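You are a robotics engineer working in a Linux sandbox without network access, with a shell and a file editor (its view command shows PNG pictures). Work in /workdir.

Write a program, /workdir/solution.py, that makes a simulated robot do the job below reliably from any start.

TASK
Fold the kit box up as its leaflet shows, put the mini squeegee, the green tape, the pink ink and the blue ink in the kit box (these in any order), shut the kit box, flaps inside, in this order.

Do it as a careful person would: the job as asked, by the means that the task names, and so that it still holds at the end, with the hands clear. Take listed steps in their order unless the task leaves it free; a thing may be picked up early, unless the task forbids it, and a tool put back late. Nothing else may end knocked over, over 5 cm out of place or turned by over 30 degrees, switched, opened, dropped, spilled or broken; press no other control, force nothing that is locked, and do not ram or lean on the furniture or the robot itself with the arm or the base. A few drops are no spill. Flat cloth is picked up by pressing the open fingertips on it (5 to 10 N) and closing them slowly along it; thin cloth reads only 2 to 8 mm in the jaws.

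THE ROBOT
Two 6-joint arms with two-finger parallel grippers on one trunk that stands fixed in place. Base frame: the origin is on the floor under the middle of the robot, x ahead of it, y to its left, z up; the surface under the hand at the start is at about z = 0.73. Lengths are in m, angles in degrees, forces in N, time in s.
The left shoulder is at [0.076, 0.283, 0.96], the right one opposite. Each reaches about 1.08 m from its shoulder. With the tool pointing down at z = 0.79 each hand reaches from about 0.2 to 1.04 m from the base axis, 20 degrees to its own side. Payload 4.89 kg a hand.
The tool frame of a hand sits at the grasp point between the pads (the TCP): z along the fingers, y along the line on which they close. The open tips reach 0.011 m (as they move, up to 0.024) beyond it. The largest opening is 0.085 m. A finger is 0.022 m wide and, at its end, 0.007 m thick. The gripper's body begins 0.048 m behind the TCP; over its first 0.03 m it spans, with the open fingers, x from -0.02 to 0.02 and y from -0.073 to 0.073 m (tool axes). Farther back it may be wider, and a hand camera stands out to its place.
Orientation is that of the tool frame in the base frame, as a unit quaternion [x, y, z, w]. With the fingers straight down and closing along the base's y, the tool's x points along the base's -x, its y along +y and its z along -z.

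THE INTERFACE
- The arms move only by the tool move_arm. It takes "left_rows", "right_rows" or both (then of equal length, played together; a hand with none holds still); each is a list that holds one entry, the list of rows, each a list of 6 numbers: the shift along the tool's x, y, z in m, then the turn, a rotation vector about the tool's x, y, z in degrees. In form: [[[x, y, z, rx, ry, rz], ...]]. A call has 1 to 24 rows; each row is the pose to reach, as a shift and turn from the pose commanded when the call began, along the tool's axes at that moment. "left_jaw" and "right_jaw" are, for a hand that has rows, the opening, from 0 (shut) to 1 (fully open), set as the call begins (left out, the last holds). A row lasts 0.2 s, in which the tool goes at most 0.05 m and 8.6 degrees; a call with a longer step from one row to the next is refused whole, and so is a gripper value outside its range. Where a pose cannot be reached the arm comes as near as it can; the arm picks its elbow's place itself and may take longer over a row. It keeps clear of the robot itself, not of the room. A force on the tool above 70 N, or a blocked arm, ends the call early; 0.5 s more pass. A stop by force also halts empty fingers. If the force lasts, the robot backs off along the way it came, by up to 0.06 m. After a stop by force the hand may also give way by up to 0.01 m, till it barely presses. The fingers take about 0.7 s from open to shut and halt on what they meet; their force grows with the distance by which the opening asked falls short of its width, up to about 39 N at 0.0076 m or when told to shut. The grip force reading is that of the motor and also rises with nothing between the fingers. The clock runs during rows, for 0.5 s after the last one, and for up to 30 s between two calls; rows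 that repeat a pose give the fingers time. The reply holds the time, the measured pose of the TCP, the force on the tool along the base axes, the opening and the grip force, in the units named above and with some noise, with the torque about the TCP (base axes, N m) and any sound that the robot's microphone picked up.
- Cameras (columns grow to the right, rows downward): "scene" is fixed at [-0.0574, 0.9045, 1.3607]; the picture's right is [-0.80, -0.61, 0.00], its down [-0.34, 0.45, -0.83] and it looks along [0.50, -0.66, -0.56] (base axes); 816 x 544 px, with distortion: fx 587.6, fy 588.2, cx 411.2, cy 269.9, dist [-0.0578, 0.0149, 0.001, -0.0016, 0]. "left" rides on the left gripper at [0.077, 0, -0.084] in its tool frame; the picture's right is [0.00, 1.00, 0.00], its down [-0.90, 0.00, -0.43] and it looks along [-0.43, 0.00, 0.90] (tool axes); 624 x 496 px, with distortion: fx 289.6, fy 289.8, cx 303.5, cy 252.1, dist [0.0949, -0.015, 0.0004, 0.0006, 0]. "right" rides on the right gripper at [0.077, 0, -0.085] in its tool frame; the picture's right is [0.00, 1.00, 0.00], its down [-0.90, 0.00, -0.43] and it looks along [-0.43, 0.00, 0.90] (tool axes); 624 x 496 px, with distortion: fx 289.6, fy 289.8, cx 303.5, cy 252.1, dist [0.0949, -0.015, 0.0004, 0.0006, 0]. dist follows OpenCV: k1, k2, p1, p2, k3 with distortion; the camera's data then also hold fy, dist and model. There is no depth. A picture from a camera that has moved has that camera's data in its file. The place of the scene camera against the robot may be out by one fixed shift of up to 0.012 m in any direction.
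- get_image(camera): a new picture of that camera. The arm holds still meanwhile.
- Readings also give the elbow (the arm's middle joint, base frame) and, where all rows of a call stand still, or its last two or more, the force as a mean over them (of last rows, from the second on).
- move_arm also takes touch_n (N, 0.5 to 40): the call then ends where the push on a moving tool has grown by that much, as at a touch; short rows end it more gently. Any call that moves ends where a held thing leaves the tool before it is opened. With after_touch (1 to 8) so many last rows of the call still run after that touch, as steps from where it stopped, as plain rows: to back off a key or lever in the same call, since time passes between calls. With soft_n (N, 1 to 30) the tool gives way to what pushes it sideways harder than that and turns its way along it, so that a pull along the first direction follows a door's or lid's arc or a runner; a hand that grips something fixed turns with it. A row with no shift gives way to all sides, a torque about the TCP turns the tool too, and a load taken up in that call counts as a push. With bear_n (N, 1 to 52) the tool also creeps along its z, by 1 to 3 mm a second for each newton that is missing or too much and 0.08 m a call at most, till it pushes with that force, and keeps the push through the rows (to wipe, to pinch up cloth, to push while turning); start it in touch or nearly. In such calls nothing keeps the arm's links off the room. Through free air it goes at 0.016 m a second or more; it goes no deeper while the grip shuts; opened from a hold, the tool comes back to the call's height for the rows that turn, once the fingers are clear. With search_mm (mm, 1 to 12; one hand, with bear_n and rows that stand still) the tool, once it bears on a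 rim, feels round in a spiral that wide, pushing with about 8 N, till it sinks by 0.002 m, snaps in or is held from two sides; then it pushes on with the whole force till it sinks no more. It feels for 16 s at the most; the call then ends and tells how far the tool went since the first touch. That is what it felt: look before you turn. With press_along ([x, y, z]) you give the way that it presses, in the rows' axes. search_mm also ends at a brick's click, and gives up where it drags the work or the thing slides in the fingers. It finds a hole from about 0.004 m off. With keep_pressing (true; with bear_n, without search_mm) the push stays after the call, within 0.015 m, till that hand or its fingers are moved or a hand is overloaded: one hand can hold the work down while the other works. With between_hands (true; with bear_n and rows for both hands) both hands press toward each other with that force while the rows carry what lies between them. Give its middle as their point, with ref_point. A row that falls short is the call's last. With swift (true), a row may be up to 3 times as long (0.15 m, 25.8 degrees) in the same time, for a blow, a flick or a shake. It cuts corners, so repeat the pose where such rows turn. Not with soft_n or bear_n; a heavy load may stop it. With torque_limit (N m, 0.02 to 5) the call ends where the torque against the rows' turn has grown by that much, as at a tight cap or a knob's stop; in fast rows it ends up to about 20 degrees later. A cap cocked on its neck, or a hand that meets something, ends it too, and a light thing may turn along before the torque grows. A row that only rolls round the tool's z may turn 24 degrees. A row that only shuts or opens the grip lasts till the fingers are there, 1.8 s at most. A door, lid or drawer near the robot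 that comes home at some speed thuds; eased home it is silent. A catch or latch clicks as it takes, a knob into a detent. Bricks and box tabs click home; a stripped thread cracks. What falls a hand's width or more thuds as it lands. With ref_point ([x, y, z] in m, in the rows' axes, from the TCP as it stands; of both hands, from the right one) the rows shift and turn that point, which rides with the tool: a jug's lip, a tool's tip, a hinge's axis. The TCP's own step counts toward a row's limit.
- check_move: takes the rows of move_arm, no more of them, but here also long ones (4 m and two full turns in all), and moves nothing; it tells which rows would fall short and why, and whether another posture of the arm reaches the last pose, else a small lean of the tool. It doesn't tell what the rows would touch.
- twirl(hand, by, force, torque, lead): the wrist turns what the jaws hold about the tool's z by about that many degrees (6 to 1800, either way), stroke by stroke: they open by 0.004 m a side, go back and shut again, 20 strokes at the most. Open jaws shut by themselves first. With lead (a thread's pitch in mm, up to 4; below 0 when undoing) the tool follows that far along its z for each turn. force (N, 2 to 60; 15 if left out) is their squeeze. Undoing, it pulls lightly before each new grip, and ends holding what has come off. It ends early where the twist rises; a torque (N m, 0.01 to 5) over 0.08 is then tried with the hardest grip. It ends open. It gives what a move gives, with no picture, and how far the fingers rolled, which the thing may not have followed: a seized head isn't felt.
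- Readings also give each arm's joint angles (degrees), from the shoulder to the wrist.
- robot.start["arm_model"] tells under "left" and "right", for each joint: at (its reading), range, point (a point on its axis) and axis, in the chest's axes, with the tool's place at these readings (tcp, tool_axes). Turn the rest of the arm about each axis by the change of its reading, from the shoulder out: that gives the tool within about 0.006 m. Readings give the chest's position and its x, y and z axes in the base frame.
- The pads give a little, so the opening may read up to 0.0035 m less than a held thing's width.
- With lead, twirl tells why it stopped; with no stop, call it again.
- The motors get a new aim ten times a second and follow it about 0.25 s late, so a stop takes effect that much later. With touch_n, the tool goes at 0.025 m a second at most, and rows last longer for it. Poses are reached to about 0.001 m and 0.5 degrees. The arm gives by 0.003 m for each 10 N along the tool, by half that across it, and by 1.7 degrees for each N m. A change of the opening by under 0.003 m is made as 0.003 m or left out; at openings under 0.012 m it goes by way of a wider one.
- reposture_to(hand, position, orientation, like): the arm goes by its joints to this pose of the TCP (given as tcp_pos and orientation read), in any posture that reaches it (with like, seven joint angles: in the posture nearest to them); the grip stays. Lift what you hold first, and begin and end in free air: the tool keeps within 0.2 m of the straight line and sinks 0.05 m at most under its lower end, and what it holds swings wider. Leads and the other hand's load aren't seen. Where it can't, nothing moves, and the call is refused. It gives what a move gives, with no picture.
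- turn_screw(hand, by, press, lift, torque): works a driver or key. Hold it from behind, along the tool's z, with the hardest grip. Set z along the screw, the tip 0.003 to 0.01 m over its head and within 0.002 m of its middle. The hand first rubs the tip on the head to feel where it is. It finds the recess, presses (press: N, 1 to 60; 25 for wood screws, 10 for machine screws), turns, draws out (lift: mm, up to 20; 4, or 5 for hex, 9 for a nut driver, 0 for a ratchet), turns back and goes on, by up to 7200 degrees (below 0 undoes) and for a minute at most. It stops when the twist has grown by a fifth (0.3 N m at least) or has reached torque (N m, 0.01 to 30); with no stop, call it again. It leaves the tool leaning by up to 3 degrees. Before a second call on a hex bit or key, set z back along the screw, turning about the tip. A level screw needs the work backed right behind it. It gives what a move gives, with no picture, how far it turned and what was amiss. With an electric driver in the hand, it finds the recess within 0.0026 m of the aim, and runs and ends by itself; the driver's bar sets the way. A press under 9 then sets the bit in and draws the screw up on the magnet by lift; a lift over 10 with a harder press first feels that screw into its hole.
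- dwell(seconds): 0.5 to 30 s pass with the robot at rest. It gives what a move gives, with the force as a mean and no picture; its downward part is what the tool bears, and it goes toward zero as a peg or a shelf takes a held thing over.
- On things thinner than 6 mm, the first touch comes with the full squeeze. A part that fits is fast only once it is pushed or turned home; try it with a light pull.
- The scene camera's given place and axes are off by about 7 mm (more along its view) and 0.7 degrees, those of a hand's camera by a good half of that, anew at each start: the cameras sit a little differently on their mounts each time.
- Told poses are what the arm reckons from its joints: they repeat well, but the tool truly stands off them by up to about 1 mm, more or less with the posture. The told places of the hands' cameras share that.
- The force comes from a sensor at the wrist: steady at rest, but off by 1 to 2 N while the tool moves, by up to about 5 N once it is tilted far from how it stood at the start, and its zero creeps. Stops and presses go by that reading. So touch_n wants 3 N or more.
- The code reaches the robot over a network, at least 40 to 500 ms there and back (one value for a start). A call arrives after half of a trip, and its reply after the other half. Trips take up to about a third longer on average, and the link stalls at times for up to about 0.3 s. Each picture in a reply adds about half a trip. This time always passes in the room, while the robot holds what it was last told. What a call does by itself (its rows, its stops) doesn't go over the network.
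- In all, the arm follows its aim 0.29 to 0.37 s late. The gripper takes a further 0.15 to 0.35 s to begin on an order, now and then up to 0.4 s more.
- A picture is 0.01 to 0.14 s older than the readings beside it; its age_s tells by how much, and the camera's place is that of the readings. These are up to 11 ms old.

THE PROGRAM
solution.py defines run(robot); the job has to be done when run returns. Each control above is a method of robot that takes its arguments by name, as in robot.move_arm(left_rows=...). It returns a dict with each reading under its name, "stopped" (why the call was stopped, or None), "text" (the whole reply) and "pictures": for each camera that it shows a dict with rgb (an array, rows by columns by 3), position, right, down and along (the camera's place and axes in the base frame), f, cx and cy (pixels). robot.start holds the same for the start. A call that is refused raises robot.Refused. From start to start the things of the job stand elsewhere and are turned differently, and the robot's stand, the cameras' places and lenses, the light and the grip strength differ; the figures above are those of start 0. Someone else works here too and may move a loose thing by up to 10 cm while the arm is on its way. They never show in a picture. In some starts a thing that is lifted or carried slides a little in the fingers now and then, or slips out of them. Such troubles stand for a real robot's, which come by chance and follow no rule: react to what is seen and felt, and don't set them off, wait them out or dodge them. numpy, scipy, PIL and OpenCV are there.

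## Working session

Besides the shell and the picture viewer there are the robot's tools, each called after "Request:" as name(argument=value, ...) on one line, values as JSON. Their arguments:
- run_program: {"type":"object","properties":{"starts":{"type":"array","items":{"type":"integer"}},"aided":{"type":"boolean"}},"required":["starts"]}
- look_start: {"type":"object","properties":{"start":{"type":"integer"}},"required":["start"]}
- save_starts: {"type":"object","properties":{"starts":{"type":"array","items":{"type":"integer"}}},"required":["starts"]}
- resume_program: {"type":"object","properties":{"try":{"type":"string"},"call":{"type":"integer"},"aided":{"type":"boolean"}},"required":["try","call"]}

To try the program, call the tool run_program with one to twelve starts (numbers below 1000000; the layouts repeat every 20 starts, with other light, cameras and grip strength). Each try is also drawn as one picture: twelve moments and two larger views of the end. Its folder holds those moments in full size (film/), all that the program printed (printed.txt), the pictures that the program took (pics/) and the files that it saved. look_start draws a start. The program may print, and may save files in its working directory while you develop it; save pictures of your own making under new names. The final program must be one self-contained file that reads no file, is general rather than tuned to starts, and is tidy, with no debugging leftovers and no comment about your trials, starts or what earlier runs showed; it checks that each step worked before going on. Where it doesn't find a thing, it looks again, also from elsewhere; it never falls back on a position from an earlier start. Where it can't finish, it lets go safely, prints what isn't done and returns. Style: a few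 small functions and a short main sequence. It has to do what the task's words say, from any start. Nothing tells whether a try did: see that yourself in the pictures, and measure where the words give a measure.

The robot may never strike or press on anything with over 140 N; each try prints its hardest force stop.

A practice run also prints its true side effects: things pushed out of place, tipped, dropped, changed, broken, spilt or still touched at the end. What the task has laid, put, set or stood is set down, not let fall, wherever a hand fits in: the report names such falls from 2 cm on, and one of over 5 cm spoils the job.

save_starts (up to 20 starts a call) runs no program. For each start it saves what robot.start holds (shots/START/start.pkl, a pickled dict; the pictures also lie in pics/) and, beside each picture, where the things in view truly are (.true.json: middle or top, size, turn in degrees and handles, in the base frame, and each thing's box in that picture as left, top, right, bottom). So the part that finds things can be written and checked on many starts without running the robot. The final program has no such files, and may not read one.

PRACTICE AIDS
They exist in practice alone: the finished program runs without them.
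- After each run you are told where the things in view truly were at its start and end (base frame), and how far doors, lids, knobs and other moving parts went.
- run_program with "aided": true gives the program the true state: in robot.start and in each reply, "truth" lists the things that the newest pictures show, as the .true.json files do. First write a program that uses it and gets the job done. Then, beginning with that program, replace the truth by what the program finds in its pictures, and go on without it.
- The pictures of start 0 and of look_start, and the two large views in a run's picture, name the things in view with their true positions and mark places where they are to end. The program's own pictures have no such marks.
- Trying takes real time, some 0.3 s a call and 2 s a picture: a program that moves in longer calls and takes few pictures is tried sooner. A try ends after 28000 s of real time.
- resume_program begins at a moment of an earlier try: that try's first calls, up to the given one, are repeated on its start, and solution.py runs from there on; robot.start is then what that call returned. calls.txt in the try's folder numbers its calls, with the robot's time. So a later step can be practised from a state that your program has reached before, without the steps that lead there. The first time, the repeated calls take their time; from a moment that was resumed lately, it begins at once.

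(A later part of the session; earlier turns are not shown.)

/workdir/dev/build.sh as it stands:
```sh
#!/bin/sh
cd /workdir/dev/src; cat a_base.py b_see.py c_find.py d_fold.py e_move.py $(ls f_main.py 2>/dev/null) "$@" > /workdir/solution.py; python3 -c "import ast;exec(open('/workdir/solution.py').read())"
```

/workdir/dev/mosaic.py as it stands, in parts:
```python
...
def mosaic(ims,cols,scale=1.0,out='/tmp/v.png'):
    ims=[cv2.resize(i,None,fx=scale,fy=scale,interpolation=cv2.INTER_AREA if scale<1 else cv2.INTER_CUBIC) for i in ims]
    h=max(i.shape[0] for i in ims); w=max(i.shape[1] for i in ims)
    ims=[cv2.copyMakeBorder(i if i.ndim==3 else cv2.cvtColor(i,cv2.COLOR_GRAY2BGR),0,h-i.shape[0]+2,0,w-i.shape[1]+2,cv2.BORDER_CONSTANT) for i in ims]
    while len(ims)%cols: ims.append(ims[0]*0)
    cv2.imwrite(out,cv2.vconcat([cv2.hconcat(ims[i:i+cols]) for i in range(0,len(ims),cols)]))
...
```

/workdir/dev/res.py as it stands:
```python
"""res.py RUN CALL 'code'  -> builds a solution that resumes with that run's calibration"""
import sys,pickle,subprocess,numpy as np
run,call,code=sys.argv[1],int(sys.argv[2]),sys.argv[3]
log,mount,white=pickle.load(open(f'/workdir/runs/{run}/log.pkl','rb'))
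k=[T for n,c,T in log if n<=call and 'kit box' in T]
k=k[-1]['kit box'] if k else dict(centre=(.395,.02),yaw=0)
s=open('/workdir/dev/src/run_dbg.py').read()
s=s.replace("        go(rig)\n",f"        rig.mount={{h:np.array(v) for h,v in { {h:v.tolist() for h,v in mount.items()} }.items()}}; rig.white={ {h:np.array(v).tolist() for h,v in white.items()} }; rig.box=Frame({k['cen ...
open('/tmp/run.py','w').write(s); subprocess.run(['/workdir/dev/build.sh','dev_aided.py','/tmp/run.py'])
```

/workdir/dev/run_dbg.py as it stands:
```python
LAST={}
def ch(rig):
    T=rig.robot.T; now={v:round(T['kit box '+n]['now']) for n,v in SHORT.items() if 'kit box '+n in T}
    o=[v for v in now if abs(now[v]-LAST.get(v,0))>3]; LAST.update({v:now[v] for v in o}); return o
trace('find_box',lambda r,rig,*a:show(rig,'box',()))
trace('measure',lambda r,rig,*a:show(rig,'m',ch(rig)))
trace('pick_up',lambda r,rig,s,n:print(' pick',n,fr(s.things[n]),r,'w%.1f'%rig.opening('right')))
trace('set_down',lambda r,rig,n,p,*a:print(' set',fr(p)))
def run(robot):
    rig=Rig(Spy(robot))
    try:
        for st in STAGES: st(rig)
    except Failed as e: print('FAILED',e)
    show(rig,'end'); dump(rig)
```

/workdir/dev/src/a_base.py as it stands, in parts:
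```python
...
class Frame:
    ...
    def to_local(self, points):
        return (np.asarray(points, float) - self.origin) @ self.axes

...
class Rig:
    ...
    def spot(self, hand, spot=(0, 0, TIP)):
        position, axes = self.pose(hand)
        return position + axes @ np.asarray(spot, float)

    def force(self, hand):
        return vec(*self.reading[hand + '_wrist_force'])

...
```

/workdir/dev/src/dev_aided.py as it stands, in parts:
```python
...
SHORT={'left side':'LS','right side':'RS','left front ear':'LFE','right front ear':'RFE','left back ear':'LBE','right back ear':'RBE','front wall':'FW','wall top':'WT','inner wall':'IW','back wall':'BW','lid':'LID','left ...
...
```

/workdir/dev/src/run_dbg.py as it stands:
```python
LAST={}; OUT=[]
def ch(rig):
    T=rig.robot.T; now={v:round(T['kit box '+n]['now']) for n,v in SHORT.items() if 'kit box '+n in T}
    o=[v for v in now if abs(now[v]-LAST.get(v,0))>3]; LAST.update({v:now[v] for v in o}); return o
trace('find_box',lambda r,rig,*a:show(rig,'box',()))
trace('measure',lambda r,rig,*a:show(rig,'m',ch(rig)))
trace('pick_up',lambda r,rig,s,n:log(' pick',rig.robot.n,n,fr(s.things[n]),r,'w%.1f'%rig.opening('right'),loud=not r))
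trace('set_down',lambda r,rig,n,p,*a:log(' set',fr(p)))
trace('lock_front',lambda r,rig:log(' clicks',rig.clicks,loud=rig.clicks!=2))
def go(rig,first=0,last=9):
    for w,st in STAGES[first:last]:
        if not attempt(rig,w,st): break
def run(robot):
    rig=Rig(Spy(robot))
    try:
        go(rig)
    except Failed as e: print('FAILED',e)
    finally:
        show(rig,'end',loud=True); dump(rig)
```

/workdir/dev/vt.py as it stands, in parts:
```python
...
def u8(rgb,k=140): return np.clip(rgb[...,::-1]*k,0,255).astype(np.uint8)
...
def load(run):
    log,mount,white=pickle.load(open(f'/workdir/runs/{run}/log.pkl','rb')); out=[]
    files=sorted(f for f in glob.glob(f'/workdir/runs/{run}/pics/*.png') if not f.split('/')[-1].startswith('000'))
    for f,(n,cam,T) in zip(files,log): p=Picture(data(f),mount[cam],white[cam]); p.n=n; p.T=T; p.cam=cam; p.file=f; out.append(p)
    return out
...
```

Request:
resume_program(try="052_start21", call=40, aided=true)

```text
start 21: the program ran to its end; ended at 94 s after 31 calls; force stops 3, the hardest at 70 N; side effects: kit inner is still touched; kit left front ear is still touched; picture: runs/055_start21/film.png
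truly, at the start (base frame, m): kit box middle [0.319, 0.099, 0.731], turned -1.0 degrees; mini squeegee middle [0.568, -0.101, 0.739], turned 3.0 degrees; kit box inside top [0.319, 0.101, 0.733], turned -1.0 degrees; green tape middle [0.467, -0.246, 0.739], turned -12.0 degrees; pink ink middle [0.384, -0.263, 0.744], turned -50.0 degrees; blue ink middle [0.348, -0.146, 0.744], turned -158.0 degrees; box leaflet middle [0.683, 0.251, 0.863], turned -87.0 degrees; type leaflet middle [0.714, -0.61, 0.863], turned -90.0 degrees; letter i block middle [0.505, -0.35, 0.742], turned -110.0 degrees; kit box right back ear middle [0.431, 0.213, 0.731], turned to 0.0 degrees (shut 90.0, open 0.0); kit box right lid wing middle [0.423, 0.327, 0.731], turned to 0.0 degrees (shut 90.0, open 0.0); kit box right side middle [0.43, 0.097, 0.731], turned to 0.0 degrees (shut 90.0, open 0.0); letter p block middle [0.395, -0.355, 0.742], turned -78.0 degrees
truly, at the end (base frame, m): kit box middle [0.356, 0.138, 0.731], turned 1.0 degrees; kit box inside top [0.356, 0.14, 0.733], turned 1.0 degrees; blue ink middle [0.348, -0.146, 0.744], turned -158.0 degrees; kit box left front ear middle [0.247, 0.019, 0.732], turned to 0.1 degrees (shut 90.0, open 0.0); kit box lid flap middle [0.352, 0.47, 0.731], turned to -0.0 degrees (shut 90.0, open 0.0); kit box inner wall middle [0.358, -0.032, 0.732], turned to 0.1 degrees (shut 90.0, open 0.0); kit box wall top middle [0.358, -0.005, 0.732], turned to -0.1 degrees (shut 90.0, open 0.0); kit box front wall middle [0.357, 0.022, 0.732], turned to -0.0 degrees (shut 90.0, open 0.0); kit box right lid wing middle [0.454, 0.369, 0.731], turned to 0.0 degrees (shut 90.0, open 0.0); kit box lid middle [0.353, 0.364, 0.731], turned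 to 0.0 degrees (shut 90.0, open 0.0); kit box left side middle [0.245, 0.137, 0.731], turned to 0.0 degrees (shut 90.0, open 0.0); kit box left lid wing middle [0.252, 0.366, 0.731], turned to 0.0 degrees (shut 90.0, open 0.0); kit box back wall middle [0.354, 0.254, 0.731], turned to 0.0 degrees (shut 90.0, open 0.0); kit box right side middle [0.466, 0.139, 0.731], turned to -0.0 degrees (shut 90.0, open 0.0); kit box left back ear middle [0.244, 0.252, 0.731], turned to 0.0 degrees (shut 90.0, open 0.0); box leaflet middle [0.683, 0.251, 0.863], turned -87.0 degrees
truly, parts that move: kit box right back ear turns from 90 (shut) to 0 (open) degrees: 0 at the start, 0 to 0 on the way, 0 at the end; kit box right lid wing turns from 90 (shut) to 0 (open) degrees: 0 at the start, 0 to 0 on the way, 0 at the end; kit box right side turns from 90 (shut) to 0 (open) degrees: 0 at the start, 0 to 0 on the way, -0 at the end; kit box left front ear turns from 90 (shut) to 0 (open) degrees: -0 at the start, -0 to 0.1 on the way, 0.1 at the end; kit box lid flap turns from 90 (shut) to 0 (open) degrees: 0 at the start, 0 to 0 on the way, -0 at the end; kit box inner wall turns from 90 (shut) to 0 (open) degrees: 0 at the start, 0 to 0.1 on the way, 0.1 at the end; kit box wall top turns from 90 (shut) to 0 (open) degrees: -0 at the start, -0.1 to -0 on the way, -0.1 at the end; kit box front wall turns from 90 (shut) to 0 (open) degrees: -0 at the start, -0 to -0 on the way, -0 at the end
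  0.   0.8] stopped in row 1 (right hand): the force on the tool passed its limit at 70 N (the readings are from after the stop); the commanded pose is now the measured one
[0.321, 0.103, 0.732]
0.15 True [231.2 -54.3 730.3] [-1.1  0.5  0.9] [-0.1  0.4  0.8] stopped in row 1 (right hand): the force on the tool changed by as much as was asked; the commanded pose now lies on the row's line, as far along as the tool got
[0.325, 0.106, 0.732]
0.20 False [237.6 -49.6 730. ] [-3.  -2.7  8. ] [-2.5 -1.2  5.9] None
0.25 True [239.5 -47.5 730.1] [-1.2  2.9  3.3] [1.5 1.4 3.6] stopped in row 1 (left hand): the force on the tool changed by as much as was asked; the commanded pose now lies on the row's line, as far along as the tool got
[0.33, 0.114, 0.732]
0.30 True [241.8 -45.4 730. ] [0.8 2.4 4.7] [0.8 0.6 3.5] stopped in row 1 (right hand): the force on the tool changed by as much as was asked; the commanded pose now lies on the row's line, as far along as the tool got
[0.332, 0.115, 0.732]
   ! 55 ['stopped in row 1 (right hand): 70 N ']
0.35 F [245.2 -43.2 730.2] [0.  3.4 6.7] [-0.2 -2.2  1.8] stopped in row 1 (right hand): the force on the tool passed its limit at 70 N (the readings are from after the stop); the commanded pose is now the measured one
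[0.335, 0.117, 0.731]
0.40 True [247.9 -39.4 730.2] [-0.1  3.   3.4] [-0.3  0.1  1. ] stopped in row 1 (left hand): the force on the tool changed by as much as was asked; the commanded pose now lies on the row's line, as far along as the tool got
[0.339, 0.121, 0.732]
0.45 True [254.1 -36.5 730.3] [0.5 3.3 9.2] [ 0.6 -1.4  3.5] stopped in row 1 (right hand): the force on the tool changed by as much as was asked; the commanded pose now lies on the row's line, as far along as the tool got
[0.344, 0.124, 0.731]
0.50 True [255.4 -34.1 730. ] [1.1 3.8 6.9] [-0.2 -0.7  3.9] stopped in row 1 (left hand): the force on the tool changed by as much as was asked; the commanded pose now lies on the row's line, as far along as the tool got
[0.346, 0.126, 0.732]
   ! 67 ['stopped in row 1 (right hand): 70 N ']
0.55 F [259.1 -31.4 730.3] [-1.4  0.2  0.8] [-0.6  0.3  0.5] stopped in row 1 (right hand): the force on the tool passed its limit at 70 N (the readings are from after the stop); the commanded pose is now the measured one
[0.35, 0.129, 0.732]
0.60 False [264.4 -25.5 730.2] [-1.8 -1.   3.5] [-1.1 -1.8  3.1] None
0.65 False [267.2 -22.8 730.3] [-3.1 -1.   3.4] [-2.6 -1.9  4.7] None
#71 end F10 [319,98,-1.0] err(-37.0,-39.5)
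```

```bash
cd /workdir/dev; python3 res.py 052_start21 40 "
box=rig.box=Frame(319,98.5,-1); goal=Frame(*FRONT_SPOT)
rig.aim=cage(box,1,-.7)
rig.move_both({h:[cage(box,9,-.7)[h],cage(box,9,30)[h]] for h in HANDS},step=4)
def go(f,n=6):
    out=''
    for i in range(n):
        try: t='T' if rig.move('right',[f(i)],touch_n=12) else '.'
        except Failed: t='F'
        out+=t
    return out
for d in ((5,0),(0,5),(-5,0),(0,-5)):
    p=rig.aim['right'][0].copy() if d!=(5,0) else vec(225,-110,730+TIP-.7)
    if d==(5,0): rig.move('right',[(p+30*UP,tool(270))]); rig.move('right',[(p,tool(270))],step=3)
    p[2]=730+TIP-.7
    print('bare',d,go(lambda i:(p+(i+1)*vec(*d,0),tool(270)),5))
rig.rise('right',30)
for z in (1.8,1.,-.7):
    rig.robot.get_image(camera='left');rig.robot.get_image(camera='scene'); k=rig.robot.T['kit box']; box=Frame(k['centre'][0]*1000,k['centre'][1]*1000,k['yaw'])
    rig.move('right',[cage(box,6,20)['right']]); rig.move('right',[cage(box,6,z)['right']],step=3)
    print('card',z,k['centre'],go(lambda i:cage(box,2-i*4,z)['right'],7),rig.spot('right'))
    rig.rise('right',30)
"
```

```text
(no output)
```

Request:
resume_program(try="052_start21", call=40, aided=true)

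```text
start 21: the program ran to its end; ended at 141 s after 60 calls; force stops 4, the hardest at 70 N; side effects: none; picture: runs/056_start21/film.png
truly, at the start (base frame, m): kit box middle [0.319, 0.099, 0.731], turned -1.0 degrees; mini squeegee middle [0.568, -0.101, 0.739], turned 3.0 degrees; kit box inside top [0.319, 0.101, 0.733], turned -1.0 degrees; green tape middle [0.467, -0.246, 0.739], turned -12.0 degrees; pink ink middle [0.384, -0.263, 0.744], turned -50.0 degrees; blue ink middle [0.348, -0.146, 0.744], turned -158.0 degrees; box leaflet middle [0.683, 0.251, 0.863], turned -87.0 degrees; type leaflet middle [0.714, -0.61, 0.863], turned -90.0 degrees; letter i block middle [0.505, -0.35, 0.742], turned -110.0 degrees; kit box right back ear middle [0.431, 0.213, 0.731], turned to 0.0 degrees (shut 90.0, open 0.0); kit box right lid wing middle [0.423, 0.327, 0.731], turned to 0.0 degrees (shut 90.0, open 0.0); kit box right side middle [0.43, 0.097, 0.731], turned to 0.0 degrees (shut 90.0, open 0.0); letter p block middle [0.395, -0.355, 0.742], turned -78.0 degrees
truly, at the end (base frame, m): kit box middle [0.351, 0.165, 0.732], turned -1.0 degrees; mini squeegee middle [0.621, -0.103, 0.739], turned 90.0 degrees; kit box left front ear middle [0.239, 0.049, 0.732], turned to -0.0 degrees (shut 90.0, open 0.0); kit box lid flap middle [0.355, 0.497, 0.731], turned to 0.0 degrees (shut 90.0, open 0.0); kit box lid middle [0.353, 0.391, 0.731], turned to -0.0 degrees (shut 90.0, open 0.0); kit box right lid wing middle [0.454, 0.393, 0.731], turned to 0.0 degrees (shut 90.0, open 0.0); kit box inner wall middle [0.348, -0.005, 0.732], turned to 0.3 degrees (shut 90.0, open 0.0); kit box wall top middle [0.349, 0.022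, 0.732], turned to -0.3 degrees (shut 90.0, open 0.0); kit box front wall middle [0.349, 0.049, 0.732], turned to 0.0 degrees (shut 90.0, open 0.0); kit box left lid wing middle [0.253, 0.396, 0.732], turned to 0.0 degrees (shut 90.0, open 0.0); kit box left side middle [0.24, 0.166, 0.732], turned to 0.1 degrees (shut 90.0, open 0.0); kit box back wall middle [0.352, 0.281, 0.731], turned to 0.0 degrees (shut 90.0, open 0.0); kit box right front ear middle [0.46, 0.046, 0.732], turned to 0.0 degrees (shut 90.0, open 0.0); kit box left back ear middle [0.242, 0.282, 0.732], turned to 0.0 degrees (shut 90.0, open 0.0); kit box right side middle [0.461, 0.164, 0.732], turned to -0.0 degrees (shut 90.0, open 0.0); box leaflet middle [0.683, 0.251, 0.863], turned -87.0 degrees
truly, parts that move: kit box right back ear turns from 90 (shut) to 0 (open) degrees: 0 at the start, 0 to 0 on the way, 0 at the end; kit box right lid wing turns from 90 (shut) to 0 (open) degrees: 0 at the start, 0 to 0 on the way, 0 at the end; kit box right side turns from 90 (shut) to 0 (open) degrees: 0 at the start, 0 to 0 on the way, -0 at the end; kit box left front ear turns from 90 (shut) to 0 (open) degrees: -0 at the start, -0 to 0.2 on the way, -0 at the end; kit box lid flap turns from 90 (shut) to 0 (open) degrees: 0 at the start, 0 to 0 on the way, 0 at the end; kit box inner wall turns from 90 (shut) to 0 (open) degrees: 0 at the start, 0 to 0.3 on the way, 0.3 at the end; kit box wall top turns from 90 (shut) to 0 (open) degrees: -0 at the start, -0.3 to -0 on the way, -0.3 at the end; kit box front wall turns from 90 (shut) to 0 (open) degrees: -0 at the start, -0 to -0 on the way, 0 at the end
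   ! 47 ['stopped in row 1 (right hand): 70 N ']
   ! 48 ['stopped in row 1 (right hand): 70 N ']
bare (5, 0) TTTFF
   ! 49 ['stopped in row 1 (right hand): 70 N ']
   ! 51 ['stopped in row 1 (right hand): 70 N ']
bare (0, 5) F.F..
bare (-5, 0) .....
bare (0, -5) .....
card 1.8 [0.321, 0.116, 0.731] ....... [238.  -23.5 732.5]
card 1.0 [0.332, 0.134, 0.732] ....... [248.9  -5.3 730.9]
card -0.7 [0.343, 0.153, 0.732] TTTTTTT [256.6   4.6 729.8]
#100 end F15 [319,98,-1.0] err(-32.0,-66.5)
```

```bash
cd /workdir/dev; cat >> src/dev_aided.py <<'E'
def peek(rig,hand,names,cam='scene'):
    rig.robot.get_image(camera=cam); T=rig.robot.T
    print('  ',rig.box.to_local(rig.spot(hand)),rig.force(hand),' '.join(f"{v}{T['kit box '+n]['now']:.0f}" for n,v in SHORT.items() if v in names and 'kit box '+n in T),np.array(T['kit box']['centre'][:2])*1000)
def watch(rig,hand,names,cam='scene'):
    f=rig.move
    def g(*a,**k):
        r=f(*a,**k); peek(rig,hand,names,cam); return r
    rig.move=g
E
python3 res.py 052_start25 55 "
rig.box=Frame(388,160,1.2); print(rig.force('left'),rig.box.to_local(rig.spot('left')))
watch(rig,'right',['RS'],'left'); fold_side(rig,rig.box,1)"
```

```text
(no output)
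```

Request:
resume_program(try="052_start25", call=55, aided=true)

```text
start 25: the program ran to its end; ended at 135 s after 21 calls; force stops 0; side effects: kit is still touched; picture: runs/057_start25/film.png
truly, at the start (base frame, m): kit box middle [0.399, 0.189, 0.731], turned 13.0 degrees; mini squeegee middle [0.629, -0.044, 0.739], turned 59.0 degrees; kit box inside top [0.398, 0.191, 0.733], turned 13.0 degrees; green tape middle [0.413, -0.08, 0.739], turned -153.0 degrees; pink ink middle [0.545, -0.213, 0.744], turned 178.0 degrees; blue ink middle [0.408, -0.182, 0.744], turned -2.0 degrees; letter i block middle [0.555, -0.3, 0.742], turned -110.0 degrees; letter p block middle [0.445, -0.305, 0.742], turned -78.0 degrees; type leaflet middle [0.764, -0.56, 0.863], turned -90.0 degrees; box leaflet middle [0.784, 0.273, 0.863], turned -103.0 degrees; kit box right side middle [0.507, 0.214, 0.731], turned to 0.0 degrees (shut 90.0, open 0.0); kit box right front ear middle [0.533, 0.1, 0.731], turned to -0.0 degrees (shut 90.0, open 0.0); kit box right back ear middle [0.48, 0.327, 0.731], turned to 0.0 degrees (shut 90.0, open 0.0); kit box front wall middle [0.425, 0.077, 0.731], turned to -0.0 degrees (shut 90.0, open 0.0); kit box wall top middle [0.431, 0.05, 0.731], turned to -0.0 degrees (shut 90.0, open 0.0); kit box inner wall middle [0.437, 0.024, 0.731], turned to 0.0 degrees (shut 90.0, open 0.0)
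truly, at the end (base frame, m): kit box middle [0.389, 0.161, 0.731], turned 1.0 degrees; mini squeegee middle [0.629, -0.044, 0.739], turned 59.0 degrees; kit box inside top [0.389, 0.162, 0.733], turned 1.0 degrees; green tape middle [0.477, -0.141, 0.739], turned -153.0 degrees; pink ink middle [0.545, -0.213, 0.744], turned 178.0 degrees; blue ink middle [0.408, -0.182, 0.744], turned -2.0 degrees; kit box right side middle [0.479, 0.163, 0.755], turned to 82.0 degrees (shut 90.0, open 0.0); kit box back wall middle [0.386, 0.276, 0.731], turned to 0.1 degrees (shut 90.0, open 0.0); kit box right front ear middle [0.481, 0.045, 0.755], turned to -0.9 degrees (shut 90.0, open 0.0); kit box left side middle [0.278, 0.158, 0.731], turned to 0.1 degrees (shut 90.0, open 0.0); kit box front wall middle [0.391, 0.045, 0.732], turned to 0.0 degrees (shut 90.0, open 0.0); kit box right back ear middle [0.476, 0.278, 0.755], turned to -0.9 degrees (shut 90.0, open 0.0); kit box wall top middle [0.392, 0.018, 0.732], turned to -0.0 degrees (shut 90.0, open 0.0); kit box inner wall middle [0.392, -0.009, 0.732], turned to -0.0 degrees (shut 90.0, open 0.0); kit box left front ear middle [0.281, 0.041, 0.732], turned to 0.2 degrees (shut 90.0, open 0.0); kit box lid middle [0.384, 0.387, 0.732], turned to -0.1 degrees (shut 90.0, open 0.0)
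truly, parts that move: kit box right side turns from 90 (shut) to 0 (open) degrees: 0 at the start, 0 to 141.1 on the way, 82 at the end; kit box right front ear turns from 90 (shut) to 0 (open) degrees: -0 at the start, -13.7 to -0 on the way, -0.9 at the end; kit box right back ear turns from 90 (shut) to 0 (open) degrees: 0 at the start, -13.6 to 0.1 on the way, -0.9 at the end; kit box front wall turns from 90 (shut) to 0 (open) degrees: -0 at the start, -0 to -0 on the way, 0 at the end; kit box wall top turns from 90 (shut) to 0 (open) degrees: -0 at the start, -0 to -0 on the way, -0 at the end; kit box inner wall turns from 90 (shut) to 0 (open) degrees: 0 at the start, 0 to 0 on the way, -0 at the end; kit box right lid wing turns from 90 (shut) to 0 (open) degrees: 0 at the start, 0 to 0 on the way, 0 at the end; kit box lid flap turns from 90 (shut) to 0 (open) degrees: 0 at the start, 0 to 0 on the way, -0 at the end
[-6.  -2.2 44.8] [1.4 0.3 5.8]
   [ 101.4 -128.9  109.9] [2.  1.1 1. ] RS0 [389. 161.]
   [152.5  -5.4  91.1] [ 1.8  0.9 -0.6] RS0 [389. 161.]
   [153.7  -5.1   7.6] [1.7 1.2 0.7] RS0 [389. 161.]
   [145.6  -4.8   3.5] [21.   1.8  0.8] RS3 [389. 161.]
   [130.   -4.7  25.5] [1.2 1.2 0.1] RS8 [389. 161.]
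   [151.5  -4.6   3.7] [ 1.4  0.3 -0.3] RS8 [389. 161.]
   [121.1  -5.2  35.2] [9.2 0.  4.4] RS62 [389. 161.]
   [68.4 -4.9 28.3] [7.6 0.4 9.2] RS139 [389. 161.]
   [136.6  -5.1 100.8] [ 1.   1.  -0.4] RS82 [389. 161.]
   [ 100.3 -129.8  109.4] [1.8 0.7 0.1] RS82 [389. 161.]
#76 end F21 [388,160,1.2] err(-1.0,-1.0) RS82
```

```bash
cd /workdir/dev; for r in 050_start20 050_start22 052_start24 052_start27 052_start28 052_start29; do grep ' m F' ../runs/$r/log.txt | head -16 | awk '{printf "%s %s %s%s | ", $1,$3,$6,$7}'; echo; done; sed -n 55,70p ../runs/052_start25/calls.txt | tr '\n' ';'; python3 res.py 052_start25 55 "
box=rig.box=Frame(388,160,1.2); axes=tool(180,0,-20); at=edge_finger(box,(SIDE_X,-5),(1,0),axes); width=48.5
rig.travel('right', [box.pose((100, -130, 110), axes)])
pry_up(rig,'right',at,48.5,9,32); peek(rig,'right',['RS'],'left')
rig.move('right', [at(width + 5, 20), at(width + 5, 2)]); peek(rig,'right',['RS'],'left')
"
```

```text
#54 F1  | #67 F21 RS83RFE-5 | #80 F22 LS82 | #86 F1 LS77LFE93 | #92 F1 RS78RFE90 | #108 F20 FW50IW85 | #150 F61 LS90RS90 | #176 F2 IW91 | #182 F1 LBE95 | #188 F1 RBE94 | #201 F19 RW96 | #214 F22 LW94 | #219 F1  | #240 F28 FL56 | #260 F4 WT87BW16 | #264 F1  | 
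#38 F2  | #51 F21 RS82 | #64 F18 LS82 | #70 F1 LS77LFE92 | #76 F1 RS77RFE91 | #92 F19 FW49IW85 | #135 F57 LS89RS89 | #161 F1  | #167 F1 LBE94 | #173 F1 RBE94 | #186 F18 RW93 | #199 F20 LW95 | #204 F1  | #225 F29 FL56 | #245 F5  | #249 F1  | 
#100 F2  | #113 F19 RS82 | #126 F22 LS83LFE-5 | #132 F2 LS78LFE92 | #138 F2 RS77RFE92 | #154 F21 FW50IW84 | #196 F56 LS89RS89 | #222 F2  | #228 F2 LBE94 | #234 F2 RBE95 | #247 F19 RW93 | #260 F22 LW94 | #265 F3  | #286 F27 FL55 | #308 F4 WT86 | #312 F1  | 
#71 F1  | #84 F22 RS82 | #97 F17 LS82 | #103 F2 LS77LFE92 | #109 F2 RS77RFE92 | #125 F20 FW50IW83 | #165 F54 LS89RS89 | #191 F2  | #197 F1 LBE94 | #203 F1 RBE96 | #216 F21 RW94 | #229 F20 LW94 | #234 F2  | #255 F27 FL56 | #275 F4 IW94RW90 | #279 F1  | 
#55 F2  | #68 F20 RS82 | #81 F19 LS82 | #87 F2 LS77LFE92 | #93 F2 RS77RFE91 | #109 F18 FW50IW83 | #151 F58 LS89RS89 | #177 F2  | #183 F2 LBE95 | #189 F2 RBE95 | #202 F18 RW93 | #215 F22 LW93 | #220 F2  | #241 F29 FL57 | #261 F4  | #265 F1  | 
#40 F1  | #53 F21 RS82RFE-4 | #66 F18 LS82 | #72 F1 LS77LFE92 | #78 F1 RS77RFE92 | #94 F22 FW50IW85 | #135 F54 LS89RS89 | #161 F1  | #167 F1 LBE94 | #173 F1 RBE95 | #186 F21 RW95 | #199 F19 LW94 | #204 F1  | #225 F25 FL55 | #245 F4 WT86RW90 | #249 F1  | 
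55 105.0 s get_image;56 108.3 s move_arm;57 110.3 s move_arm;58 111.7 s move_arm;59 114.5 s move_arm;60 116.9 s move_arm;61 118.1 s move_arm;62 121.1 s move_arm;63 123.7 s move_arm;64 129.2 s dwell;65 132.6 s move_arm;66 134.0 s move_arm;67 136.2 s move_arm;68 136.2 s get_image;69 138.6 s move_arm;70 140.6 s move_arm;
```

Request:
resume_program(try="052_start25", call=55, aided=true)

```text
start 25: the program ran to its end; ended at 118 s after 8 calls; force stops 0; side effects: kit is still touched; picture: runs/058_start25/film.png
truly, at the start (base frame, m): kit box middle [0.399, 0.189, 0.731], turned 13.0 degrees; mini squeegee middle [0.629, -0.044, 0.739], turned 59.0 degrees; kit box inside top [0.398, 0.191, 0.733], turned 13.0 degrees; green tape middle [0.413, -0.08, 0.739], turned -153.0 degrees; pink ink middle [0.545, -0.213, 0.744], turned 178.0 degrees; blue ink middle [0.408, -0.182, 0.744], turned -2.0 degrees; letter i block middle [0.555, -0.3, 0.742], turned -110.0 degrees; letter p block middle [0.445, -0.305, 0.742], turned -78.0 degrees; type leaflet middle [0.764, -0.56, 0.863], turned -90.0 degrees; box leaflet middle [0.784, 0.273, 0.863], turned -103.0 degrees; kit box right side middle [0.507, 0.214, 0.731], turned to 0.0 degrees (shut 90.0, open 0.0); kit box right front ear middle [0.533, 0.1, 0.731], turned to -0.0 degrees (shut 90.0, open 0.0); kit box right back ear middle [0.48, 0.327, 0.731], turned to 0.0 degrees (shut 90.0, open 0.0); kit box front wall middle [0.425, 0.077, 0.731], turned to -0.0 degrees (shut 90.0, open 0.0); kit box wall top middle [0.431, 0.05, 0.731], turned to -0.0 degrees (shut 90.0, open 0.0); kit box inner wall middle [0.437, 0.024, 0.731], turned to 0.0 degrees (shut 90.0, open 0.0)
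truly, at the end (base frame, m): kit box middle [0.389, 0.161, 0.731], turned 1.0 degrees; mini squeegee middle [0.629, -0.044, 0.739], turned 59.0 degrees; kit box inside top [0.389, 0.162, 0.733], turned 1.0 degrees; green tape middle [0.477, -0.141, 0.739], turned -153.0 degrees; blue ink middle [0.408, -0.182, 0.744], turned -2.0 degrees; kit box right side middle [0.499, 0.163, 0.735], turned to 7.3 degrees (shut 90.0, open 0.0); kit box back wall middle [0.386, 0.276, 0.731], turned to 0.1 degrees (shut 90.0, open 0.0); kit box right front ear middle [0.501, 0.046, 0.735], turned to 0.0 degrees (shut 90.0, open 0.0); kit box left side middle [0.278, 0.158, 0.731], turned to 0.1 degrees (shut 90.0, open 0.0); kit box front wall middle [0.391, 0.045, 0.732], turned to 0.0 degrees (shut 90.0, open 0.0); kit box right back ear middle [0.496, 0.278, 0.735], turned to 0.1 degrees (shut 90.0, open 0.0); kit box wall top middle [0.392, 0.018, 0.732], turned to -0.0 degrees (shut 90.0, open 0.0); kit box left front ear middle [0.281, 0.041, 0.732], turned to 0.2 degrees (shut 90.0, open 0.0); kit box inner wall middle [0.392, -0.009, 0.732], turned to -0.0 degrees (shut 90.0, open 0.0); kit box lid middle [0.384, 0.387, 0.732], turned to -0.1 degrees (shut 90.0, open 0.0); kit box right lid wing middle [0.485, 0.392, 0.732], turned to 0.0 degrees (shut 90.0, open 0.0)
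truly, parts that move: kit box right side turns from 90 (shut) to 0 (open) degrees: 0 at the start, 0 to 7.3 on the way, 7.3 at the end; kit box right front ear turns from 90 (shut) to 0 (open) degrees: -0 at the start, -0 to -0 on the way, 0 at the end; kit box right back ear turns from 90 (shut) to 0 (open) degrees: 0 at the start, 0 to 0.1 on the way, 0.1 at the end; kit box front wall turns from 90 (shut) to 0 (open) degrees: -0 at the start, -0 to -0 on the way, 0 at the end; kit box wall top turns from 90 (shut) to 0 (open) degrees: -0 at the start, -0 to -0 on the way, -0 at the end; kit box inner wall turns from 90 (shut) to 0 (open) degrees: 0 at the start, 0 to 0 on the way, -0 at the end; kit box back wall turns from 90 (shut) to 0 (open) degrees: 0.1 at the start, 0.1 to 0.1 on the way, 0.1 at the end; kit box left side turns from 90 (shut) to 0 (open) degrees: 0.1 at the start, 0.1 to 0.1 on the way, 0.1 at the end
   [130.1  -4.6  25.3] [ 1.8  0.2 -0.4] RS7 [389. 161.]
   [151.5  -4.5   3.5] [1.6 0.7 0.4] RS7 [389. 161.]
#63 end F21 [388,160,1.2] err(-1.0,-1.0) RS7
```

```bash
cd /workdir/dev; python3 - <<'E'
import sys; sys.path.insert(0,'/workdir/dev')
from vt import *
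P=load('052_start25')
Q=[p for p in P if p.n in (55,68,81,94,112,125)]
for p in Q: print(p.n,p.T['kit box right side']['now'],p.T['kit box']['centre'],p.T['kit box']['yaw'])
mosaic([u8(p.rgb) for p in Q],3,.7)
E
python3 res.py 052_start25 55 "
box=rig.box=Frame(388,160,1.2)
f=rig.move
def g(*a,**k):
    r=f(*a,**k); print(box.to_local(rig.spot('right')),rig.force('right'),rig.force('left')); return r
rig.move=g
fold_side(rig,box,1); peek(rig,'right',['RS'],'left')
"
```

```text
55 0.1 [0.389, 0.161, 0.731] 1.0
68 0.4 [0.389, 0.161, 0.731] 1.0
81 0.2 [0.389, 0.161, 0.731] 1.0
94 0.4 [0.389, 0.161, 0.731] 1.0
112 0.4 [0.389, 0.162, 0.731] 1.0
125 81.9 [0.389, 0.162, 0.731] 1.0
```

View /tmp/v.png

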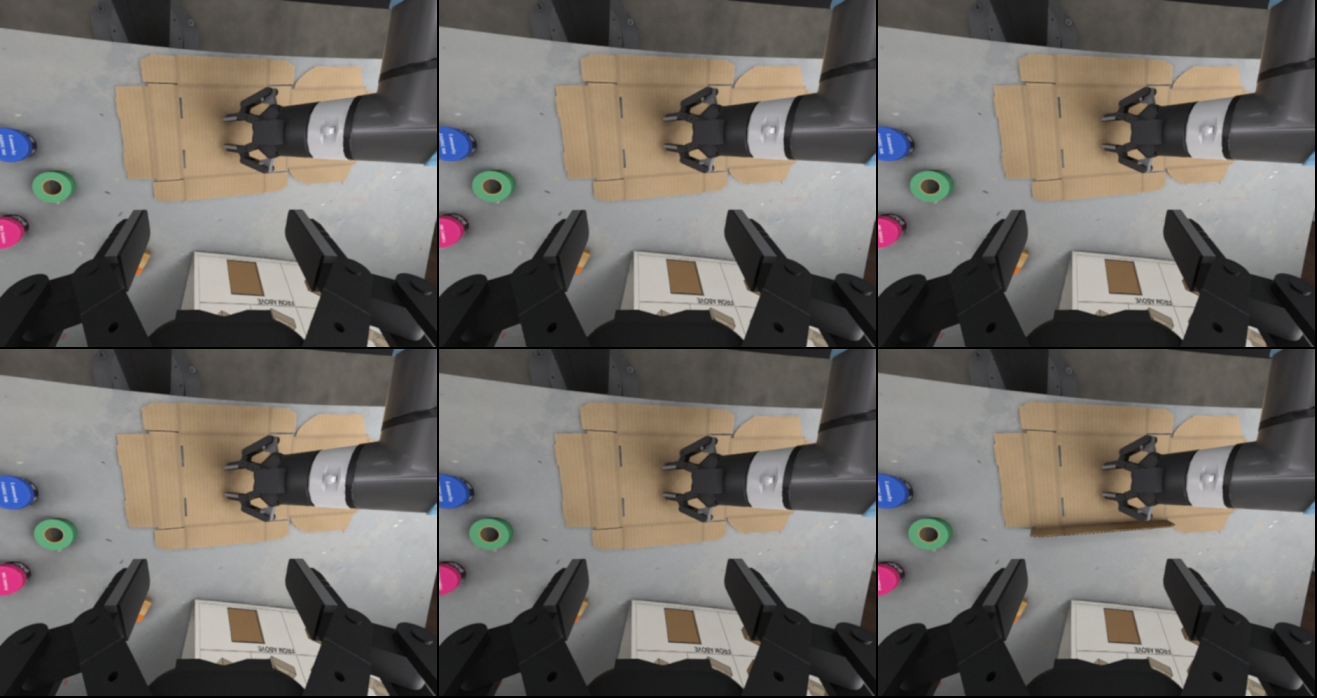

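Request:
resume_program(try="052_start25", call=55, aided=true)

```text
start 25: the program ran to its end; ended at 134 s after 12 calls; force stops 0; side effects: kit is still touched; picture: runs/059_start25/film.png
truly, at the start (base frame, m): kit box middle [0.399, 0.189, 0.731], turned 13.0 degrees; mini squeegee middle [0.629, -0.044, 0.739], turned 59.0 degrees; kit box inside top [0.398, 0.191, 0.733], turned 13.0 degrees; green tape middle [0.413, -0.08, 0.739], turned -153.0 degrees; pink ink middle [0.545, -0.213, 0.744], turned 178.0 degrees; blue ink middle [0.408, -0.182, 0.744], turned -2.0 degrees; letter i block middle [0.555, -0.3, 0.742], turned -110.0 degrees; letter p block middle [0.445, -0.305, 0.742], turned -78.0 degrees; type leaflet middle [0.764, -0.56, 0.863], turned -90.0 degrees; box leaflet middle [0.784, 0.273, 0.863], turned -103.0 degrees; kit box right side middle [0.507, 0.214, 0.731], turned to 0.0 degrees (shut 90.0, open 0.0); kit box right front ear middle [0.533, 0.1, 0.731], turned to -0.0 degrees (shut 90.0, open 0.0); kit box right back ear middle [0.48, 0.327, 0.731], turned to 0.0 degrees (shut 90.0, open 0.0); kit box front wall middle [0.425, 0.077, 0.731], turned to -0.0 degrees (shut 90.0, open 0.0); kit box wall top middle [0.431, 0.05, 0.731], turned to -0.0 degrees (shut 90.0, open 0.0); kit box inner wall middle [0.437, 0.024, 0.731], turned to 0.0 degrees (shut 90.0, open 0.0)
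truly, at the end (base frame, m): kit box middle [0.389, 0.161, 0.731], turned 1.0 degrees; mini squeegee middle [0.629, -0.044, 0.739], turned 59.0 degrees; kit box inside top [0.389, 0.162, 0.733], turned 1.0 degrees; green tape middle [0.477, -0.141, 0.739], turned -153.0 degrees; pink ink middle [0.545, -0.213, 0.744], turned 178.0 degrees; blue ink middle [0.408, -0.182, 0.744], turned -2.0 degrees; kit box right side middle [0.479, 0.163, 0.755], turned to 81.7 degrees (shut 90.0, open 0.0); kit box back wall middle [0.386, 0.276, 0.731], turned to 0.2 degrees (shut 90.0, open 0.0); kit box right front ear middle [0.482, 0.045, 0.755], turned to -0.9 degrees (shut 90.0, open 0.0); kit box left side middle [0.278, 0.158, 0.731], turned to 0.1 degrees (shut 90.0, open 0.0); kit box front wall middle [0.391, 0.045, 0.732], turned to 0.0 degrees (shut 90.0, open 0.0); kit box right back ear middle [0.477, 0.278, 0.755], turned to -0.9 degrees (shut 90.0, open 0.0); kit box wall top middle [0.392, 0.018, 0.732], turned to -0.0 degrees (shut 90.0, open 0.0); kit box inner wall middle [0.392, -0.009, 0.732], turned to -0.0 degrees (shut 90.0, open 0.0); kit box left front ear middle [0.281, 0.041, 0.732], turned to 0.2 degrees (shut 90.0, open 0.0); kit box lid middle [0.384, 0.387, 0.732], turned to -0.1 degrees (shut 90.0, open 0.0)
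truly, parts that move: kit box right side turns from 90 (shut) to 0 (open) degrees: 0 at the start, 0 to 140.7 on the way, 81.7 at the end; kit box right front ear turns from 90 (shut) to 0 (open) degrees: -0 at the start, -12.8 to -0 on the way, -0.9 at the end; kit box right back ear turns from 90 (shut) to 0 (open) degrees: 0 at the start, -12.8 to 0.1 on the way, -0.9 at the end; kit box front wall turns from 90 (shut) to 0 (open) degrees: -0 at the start, -0 to -0 on the way, 0 at the end; kit box wall top turns from 90 (shut) to 0 (open) degrees: -0 at the start, -0 to -0 on the way, -0 at the end; kit box inner wall turns from 90 (shut) to 0 (open) degrees: 0 at the start, 0 to 0 on the way, -0 at the end; kit box back wall turns from 90 (shut) to 0 (open) degrees: 0.1 at the start, 0.1 to 0.2 on the way, 0.2 at the end; kit box left side turns from 90 (shut) to 0 (open) degrees: 0.1 at the start, 0.1 to 0.1 on the way, 0.1 at the end
[  99.9 -129.4  109.8] [2.  0.9 0.8] [-6.  -2.  44.9]
[152.9  -5.   91. ] [ 1.4  0.3 -0.4] [-5.6 -2.1 44.3]
[153.   -5.    7.7] [1.1 0.  0.3] [-5.6 -1.7 44.4]
[145.5  -4.5   3.6] [20.3  1.9  1. ] [-6.2 -1.7 45.1]
[130.2  -4.5  25.5] [ 1.4 -0.2 -0.6] [-5.6 -1.6 44.5]
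[151.6  -4.3   3.5] [1.  0.5 0.4] [-5.6 -1.9 44.2]
[124.   -4.8  39.4] [13.9  1.2 11.2] [-5.9 -1.6 44.9]
[68.3 -4.7 28.7] [6.4 0.5 8.6] [-5.7 -1.8 44.8]
[136.3  -4.9 101. ] [1.3 1.3 0.3] [-5.3 -1.7 44.3]
[ 100.5 -129.3  109.7] [1.7 0.2 0.2] [-5.2 -1.1 44.2]
   [ 100.5 -129.3  109.7] [1.7 0.2 0.2] RS82 [389. 161.]
#67 end F20 [388,160,1.2] err(-1.0,-1.0) RS82
```

```bash
cd /workdir/dev; python3 res.py 052_start25 55 "
box=rig.box=Frame(389,161,1.2); axes=tool(180,0,-20); at=edge_finger(box,(SIDE_X,-5),(1,0),axes); width=48.5
rig.travel('right', [box.pose((100, -130, 110), axes),at(width+7,30)],opening=0)
for z,push,da in [(-.5,9,4),(-.5,9,4),(-.5,7,4),(-.5,11,4),(-.5,13,4),(.3,9,4),(.3,12,4),(1,9,4),(1,12,4),(-1.5,9,4),(-.5,9,8),(-.5,9,2),(.3,12,8)]:
    rig.move('right',[at(width+7,15),at(width+7,6)]); rig.move('right',[at(width+7,z)]+[at(width-push,z)]*2,step=3); f0=rig.force('right'); s0=box.to_local(rig.spot('right'))
    rig.move('right',[at(width*cos(a)-push,(width-3)*sin(a)) for a in range(da,17,da)]); f1=rig.force('right'); s1=box.to_local(rig.spot('right'))
    rig.robot.get_image(camera='left'); T=rig.robot.T
    print(z,push,da,f0[::2],s0[::2],f1[::2],s1[::2],T['kit box right side']['now'],T['kit box']['centre'][0])
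    rig.move('right',[at(width+7,15)])
"
```

```text
(no output)
```

Request:
resume_program(try="052_start25", call=55, aided=true)

```text
start 25: the program ran to its end; ended at 197 s after 66 calls; force stops 0; side effects: kit is still touched; picture: runs/060_start25/film.png
truly, at the start (base frame, m): kit box middle [0.399, 0.189, 0.731], turned 13.0 degrees; mini squeegee middle [0.629, -0.044, 0.739], turned 59.0 degrees; kit box inside top [0.398, 0.191, 0.733], turned 13.0 degrees; green tape middle [0.413, -0.08, 0.739], turned -153.0 degrees; pink ink middle [0.545, -0.213, 0.744], turned 178.0 degrees; blue ink middle [0.408, -0.182, 0.744], turned -2.0 degrees; letter i block middle [0.555, -0.3, 0.742], turned -110.0 degrees; letter p block middle [0.445, -0.305, 0.742], turned -78.0 degrees; type leaflet middle [0.764, -0.56, 0.863], turned -90.0 degrees; box leaflet middle [0.784, 0.273, 0.863], turned -103.0 degrees; kit box right side middle [0.507, 0.214, 0.731], turned to 0.0 degrees (shut 90.0, open 0.0); kit box right front ear middle [0.533, 0.1, 0.731], turned to -0.0 degrees (shut 90.0, open 0.0); kit box right back ear middle [0.48, 0.327, 0.731], turned to 0.0 degrees (shut 90.0, open 0.0); kit box front wall middle [0.425, 0.077, 0.731], turned to -0.0 degrees (shut 90.0, open 0.0); kit box wall top middle [0.431, 0.05, 0.731], turned to -0.0 degrees (shut 90.0, open 0.0); kit box inner wall middle [0.437, 0.024, 0.731], turned to 0.0 degrees (shut 90.0, open 0.0)
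truly, at the end (base frame, m): kit box middle [0.388, 0.161, 0.731], turned 1.0 degrees; mini squeegee middle [0.629, -0.044, 0.739], turned 59.0 degrees; kit box inside top [0.388, 0.162, 0.733], turned 1.0 degrees; green tape middle [0.477, -0.141, 0.739], turned -153.0 degrees; pink ink middle [0.545, -0.213, 0.744], turned 178.0 degrees; blue ink middle [0.408, -0.182, 0.744], turned -2.0 degrees; kit box right side middle [0.498, 0.163, 0.736], turned to 11.7 degrees (shut 90.0, open 0.0); kit box back wall middle [0.386, 0.276, 0.731], turned to 0.2 degrees (shut 90.0, open 0.0); kit box left side middle [0.277, 0.159, 0.732], turned to 0.1 degrees (shut 90.0, open 0.0); kit box right front ear middle [0.5, 0.045, 0.736], turned to -0.0 degrees (shut 90.0, open 0.0); kit box front wall middle [0.39, 0.045, 0.732], turned to 0.0 degrees (shut 90.0, open 0.0); kit box right back ear middle [0.496, 0.278, 0.736], turned to 0.1 degrees (shut 90.0, open 0.0); kit box wall top middle [0.39, 0.018, 0.732], turned to -0.0 degrees (shut 90.0, open 0.0); kit box left front ear middle [0.279, 0.041, 0.732], turned to 0.2 degrees (shut 90.0, open 0.0); kit box inner wall middle [0.391, -0.009, 0.732], turned to -0.0 degrees (shut 90.0, open 0.0); kit box lid middle [0.384, 0.387, 0.732], turned to -0.1 degrees (shut 90.0, open 0.0)
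truly, parts that move: kit box right side turns from 90 (shut) to 0 (open) degrees: 0 at the start, 0 to 29.2 on the way, 11.7 at the end; kit box right front ear turns from 90 (shut) to 0 (open) degrees: -0 at the start, -0 to -0 on the way, -0 at the end; kit box right back ear turns from 90 (shut) to 0 (open) degrees: 0 at the start, 0 to 0.1 on the way, 0.1 at the end; kit box front wall turns from 90 (shut) to 0 (open) degrees: -0 at the start, -0 to -0 on the way, 0 at the end; kit box wall top turns from 90 (shut) to 0 (open) degrees: -0 at the start, -0 to -0 on the way, -0 at the end; kit box inner wall turns from 90 (shut) to 0 (open) degrees: 0 at the start, 0 to 0 on the way, -0 at the end; kit box back wall turns from 90 (shut) to 0 (open) degrees: 0.1 at the start, 0.1 to 0.2 on the way, 0.2 at the end; kit box left side turns from 90 (shut) to 0 (open) degrees: 0.1 at the start, 0.1 to 0.1 on the way, 0.1 at the end
-0.5 9 4 [20.7  0.6] [144.2   3.4] [18.   0.4] [142.   15.7] 18.4 0.389
-0.5 9 4 [18.3 -0.6] [144.3   3.2] [18.6  0. ] [141.5  15.8] 21.4 0.389
-0.5 7 4 [13.8  0.6] [144.4   1.1] [12.7 -1.3] [141.9  13.4] 20.8 0.389
-0.5 11 4 [21.4  1.3] [144.1   3.1] [18.1  2.6] [140.5  15.5] 24.6 0.389
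-0.5 13 4 [26.5  2.6] [143.2   3.4] [20.1  3.1] [138.9  16.6] 27.4 0.388
0.3 9 4 [14.   0.9] [143.1   3.1] [12.3 -0.7] [140.   13.9] 24.6 0.388
0.3 12 4 [20.8  2.2] [142.7   3.8] [16.6  1.8] [139.   15.7] 27.6 0.388
1 9 4 [14.2  1.4] [142.8   3.2] [11.1 -0.1] [139.6  13.1] 25.5 0.388
1 12 4 [19.1  1.8] [142.5   4.6] [15.8  2. ] [138.8  15.4] 27.8 0.388
-1.5 9 4 [15.5  0.8] [142.9   0.8] [10.8 -0.9] [139.2  13.1] 26.7 0.388
-0.5 9 8 [15.1  2.1] [142.7   2.1] [12.2  0.3] [139.3  12.8] 26.4 0.388
-0.5 9 2 [14.1  2.4] [142.6   1.9] [10.3 -0.4] [139.1  12.9] 26.6 0.388
0.3 12 8 [20.7  2.9] [142.2   4.2] [16.6  2.5] [138.1  14.7] 29.2 0.388
#121 end F27 [389,161,1.2] err(1.0,0.0) RS12
```

```bash
cd /workdir/dev; python3 res.py 052_start25 55 "
box=rig.box=Frame(389,161,1.2); axes=tool(180,0,-20); at=edge_finger(box,(SIDE_X,-5),(1,0),axes); width=48.5
rig.travel('right', [box.pose((100, -130, 110), axes),at(width+7,30)],opening=0)
rig.move('right',[at(width+7,15),at(width+7,6)])
for z in (0,-1,-2,-3):
    rig.move('right',[at(width+7,z)]*2,step=3); print('table',z,rig.force('right')[2],box.to_local(rig.spot('right'))[2])
for z,push,da in [(1.6,9,4),(1,9,4),(.3,9,4),(-.5,9,4),(-.5,9,4),(-.5,9,4),(-1.5,9,4),(-1.5,9,4),(1,9,4),(-.5,9,4)]:
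    rig.move('right',[at(width+7,15),at(width+7,6)]); rig.move('right',[at(width+7,z)]+[at(width-push,z)]*2,step=3); f0=rig.force('right'); s0=box.to_local(rig.spot('right'))
    rig.move('right',[at(width*cos(a)-push,(width-3)*sin(a)) for a in range(da,9,da)]); f1=rig.force('right'); s1=box.to_local(rig.spot('right'))
    rig.robot.get_image(camera='left'); T=rig.robot.T; a=T['kit box right side']['now']
    rig.move('right',[at(width+7,15)]); rig.robot.get_image(camera='left')
    print(z,push,da,f0[::2],s0[::2],f1[::2],s1[::2],a,T['kit box right side']['now'])
"
```

```text
(no output)
```

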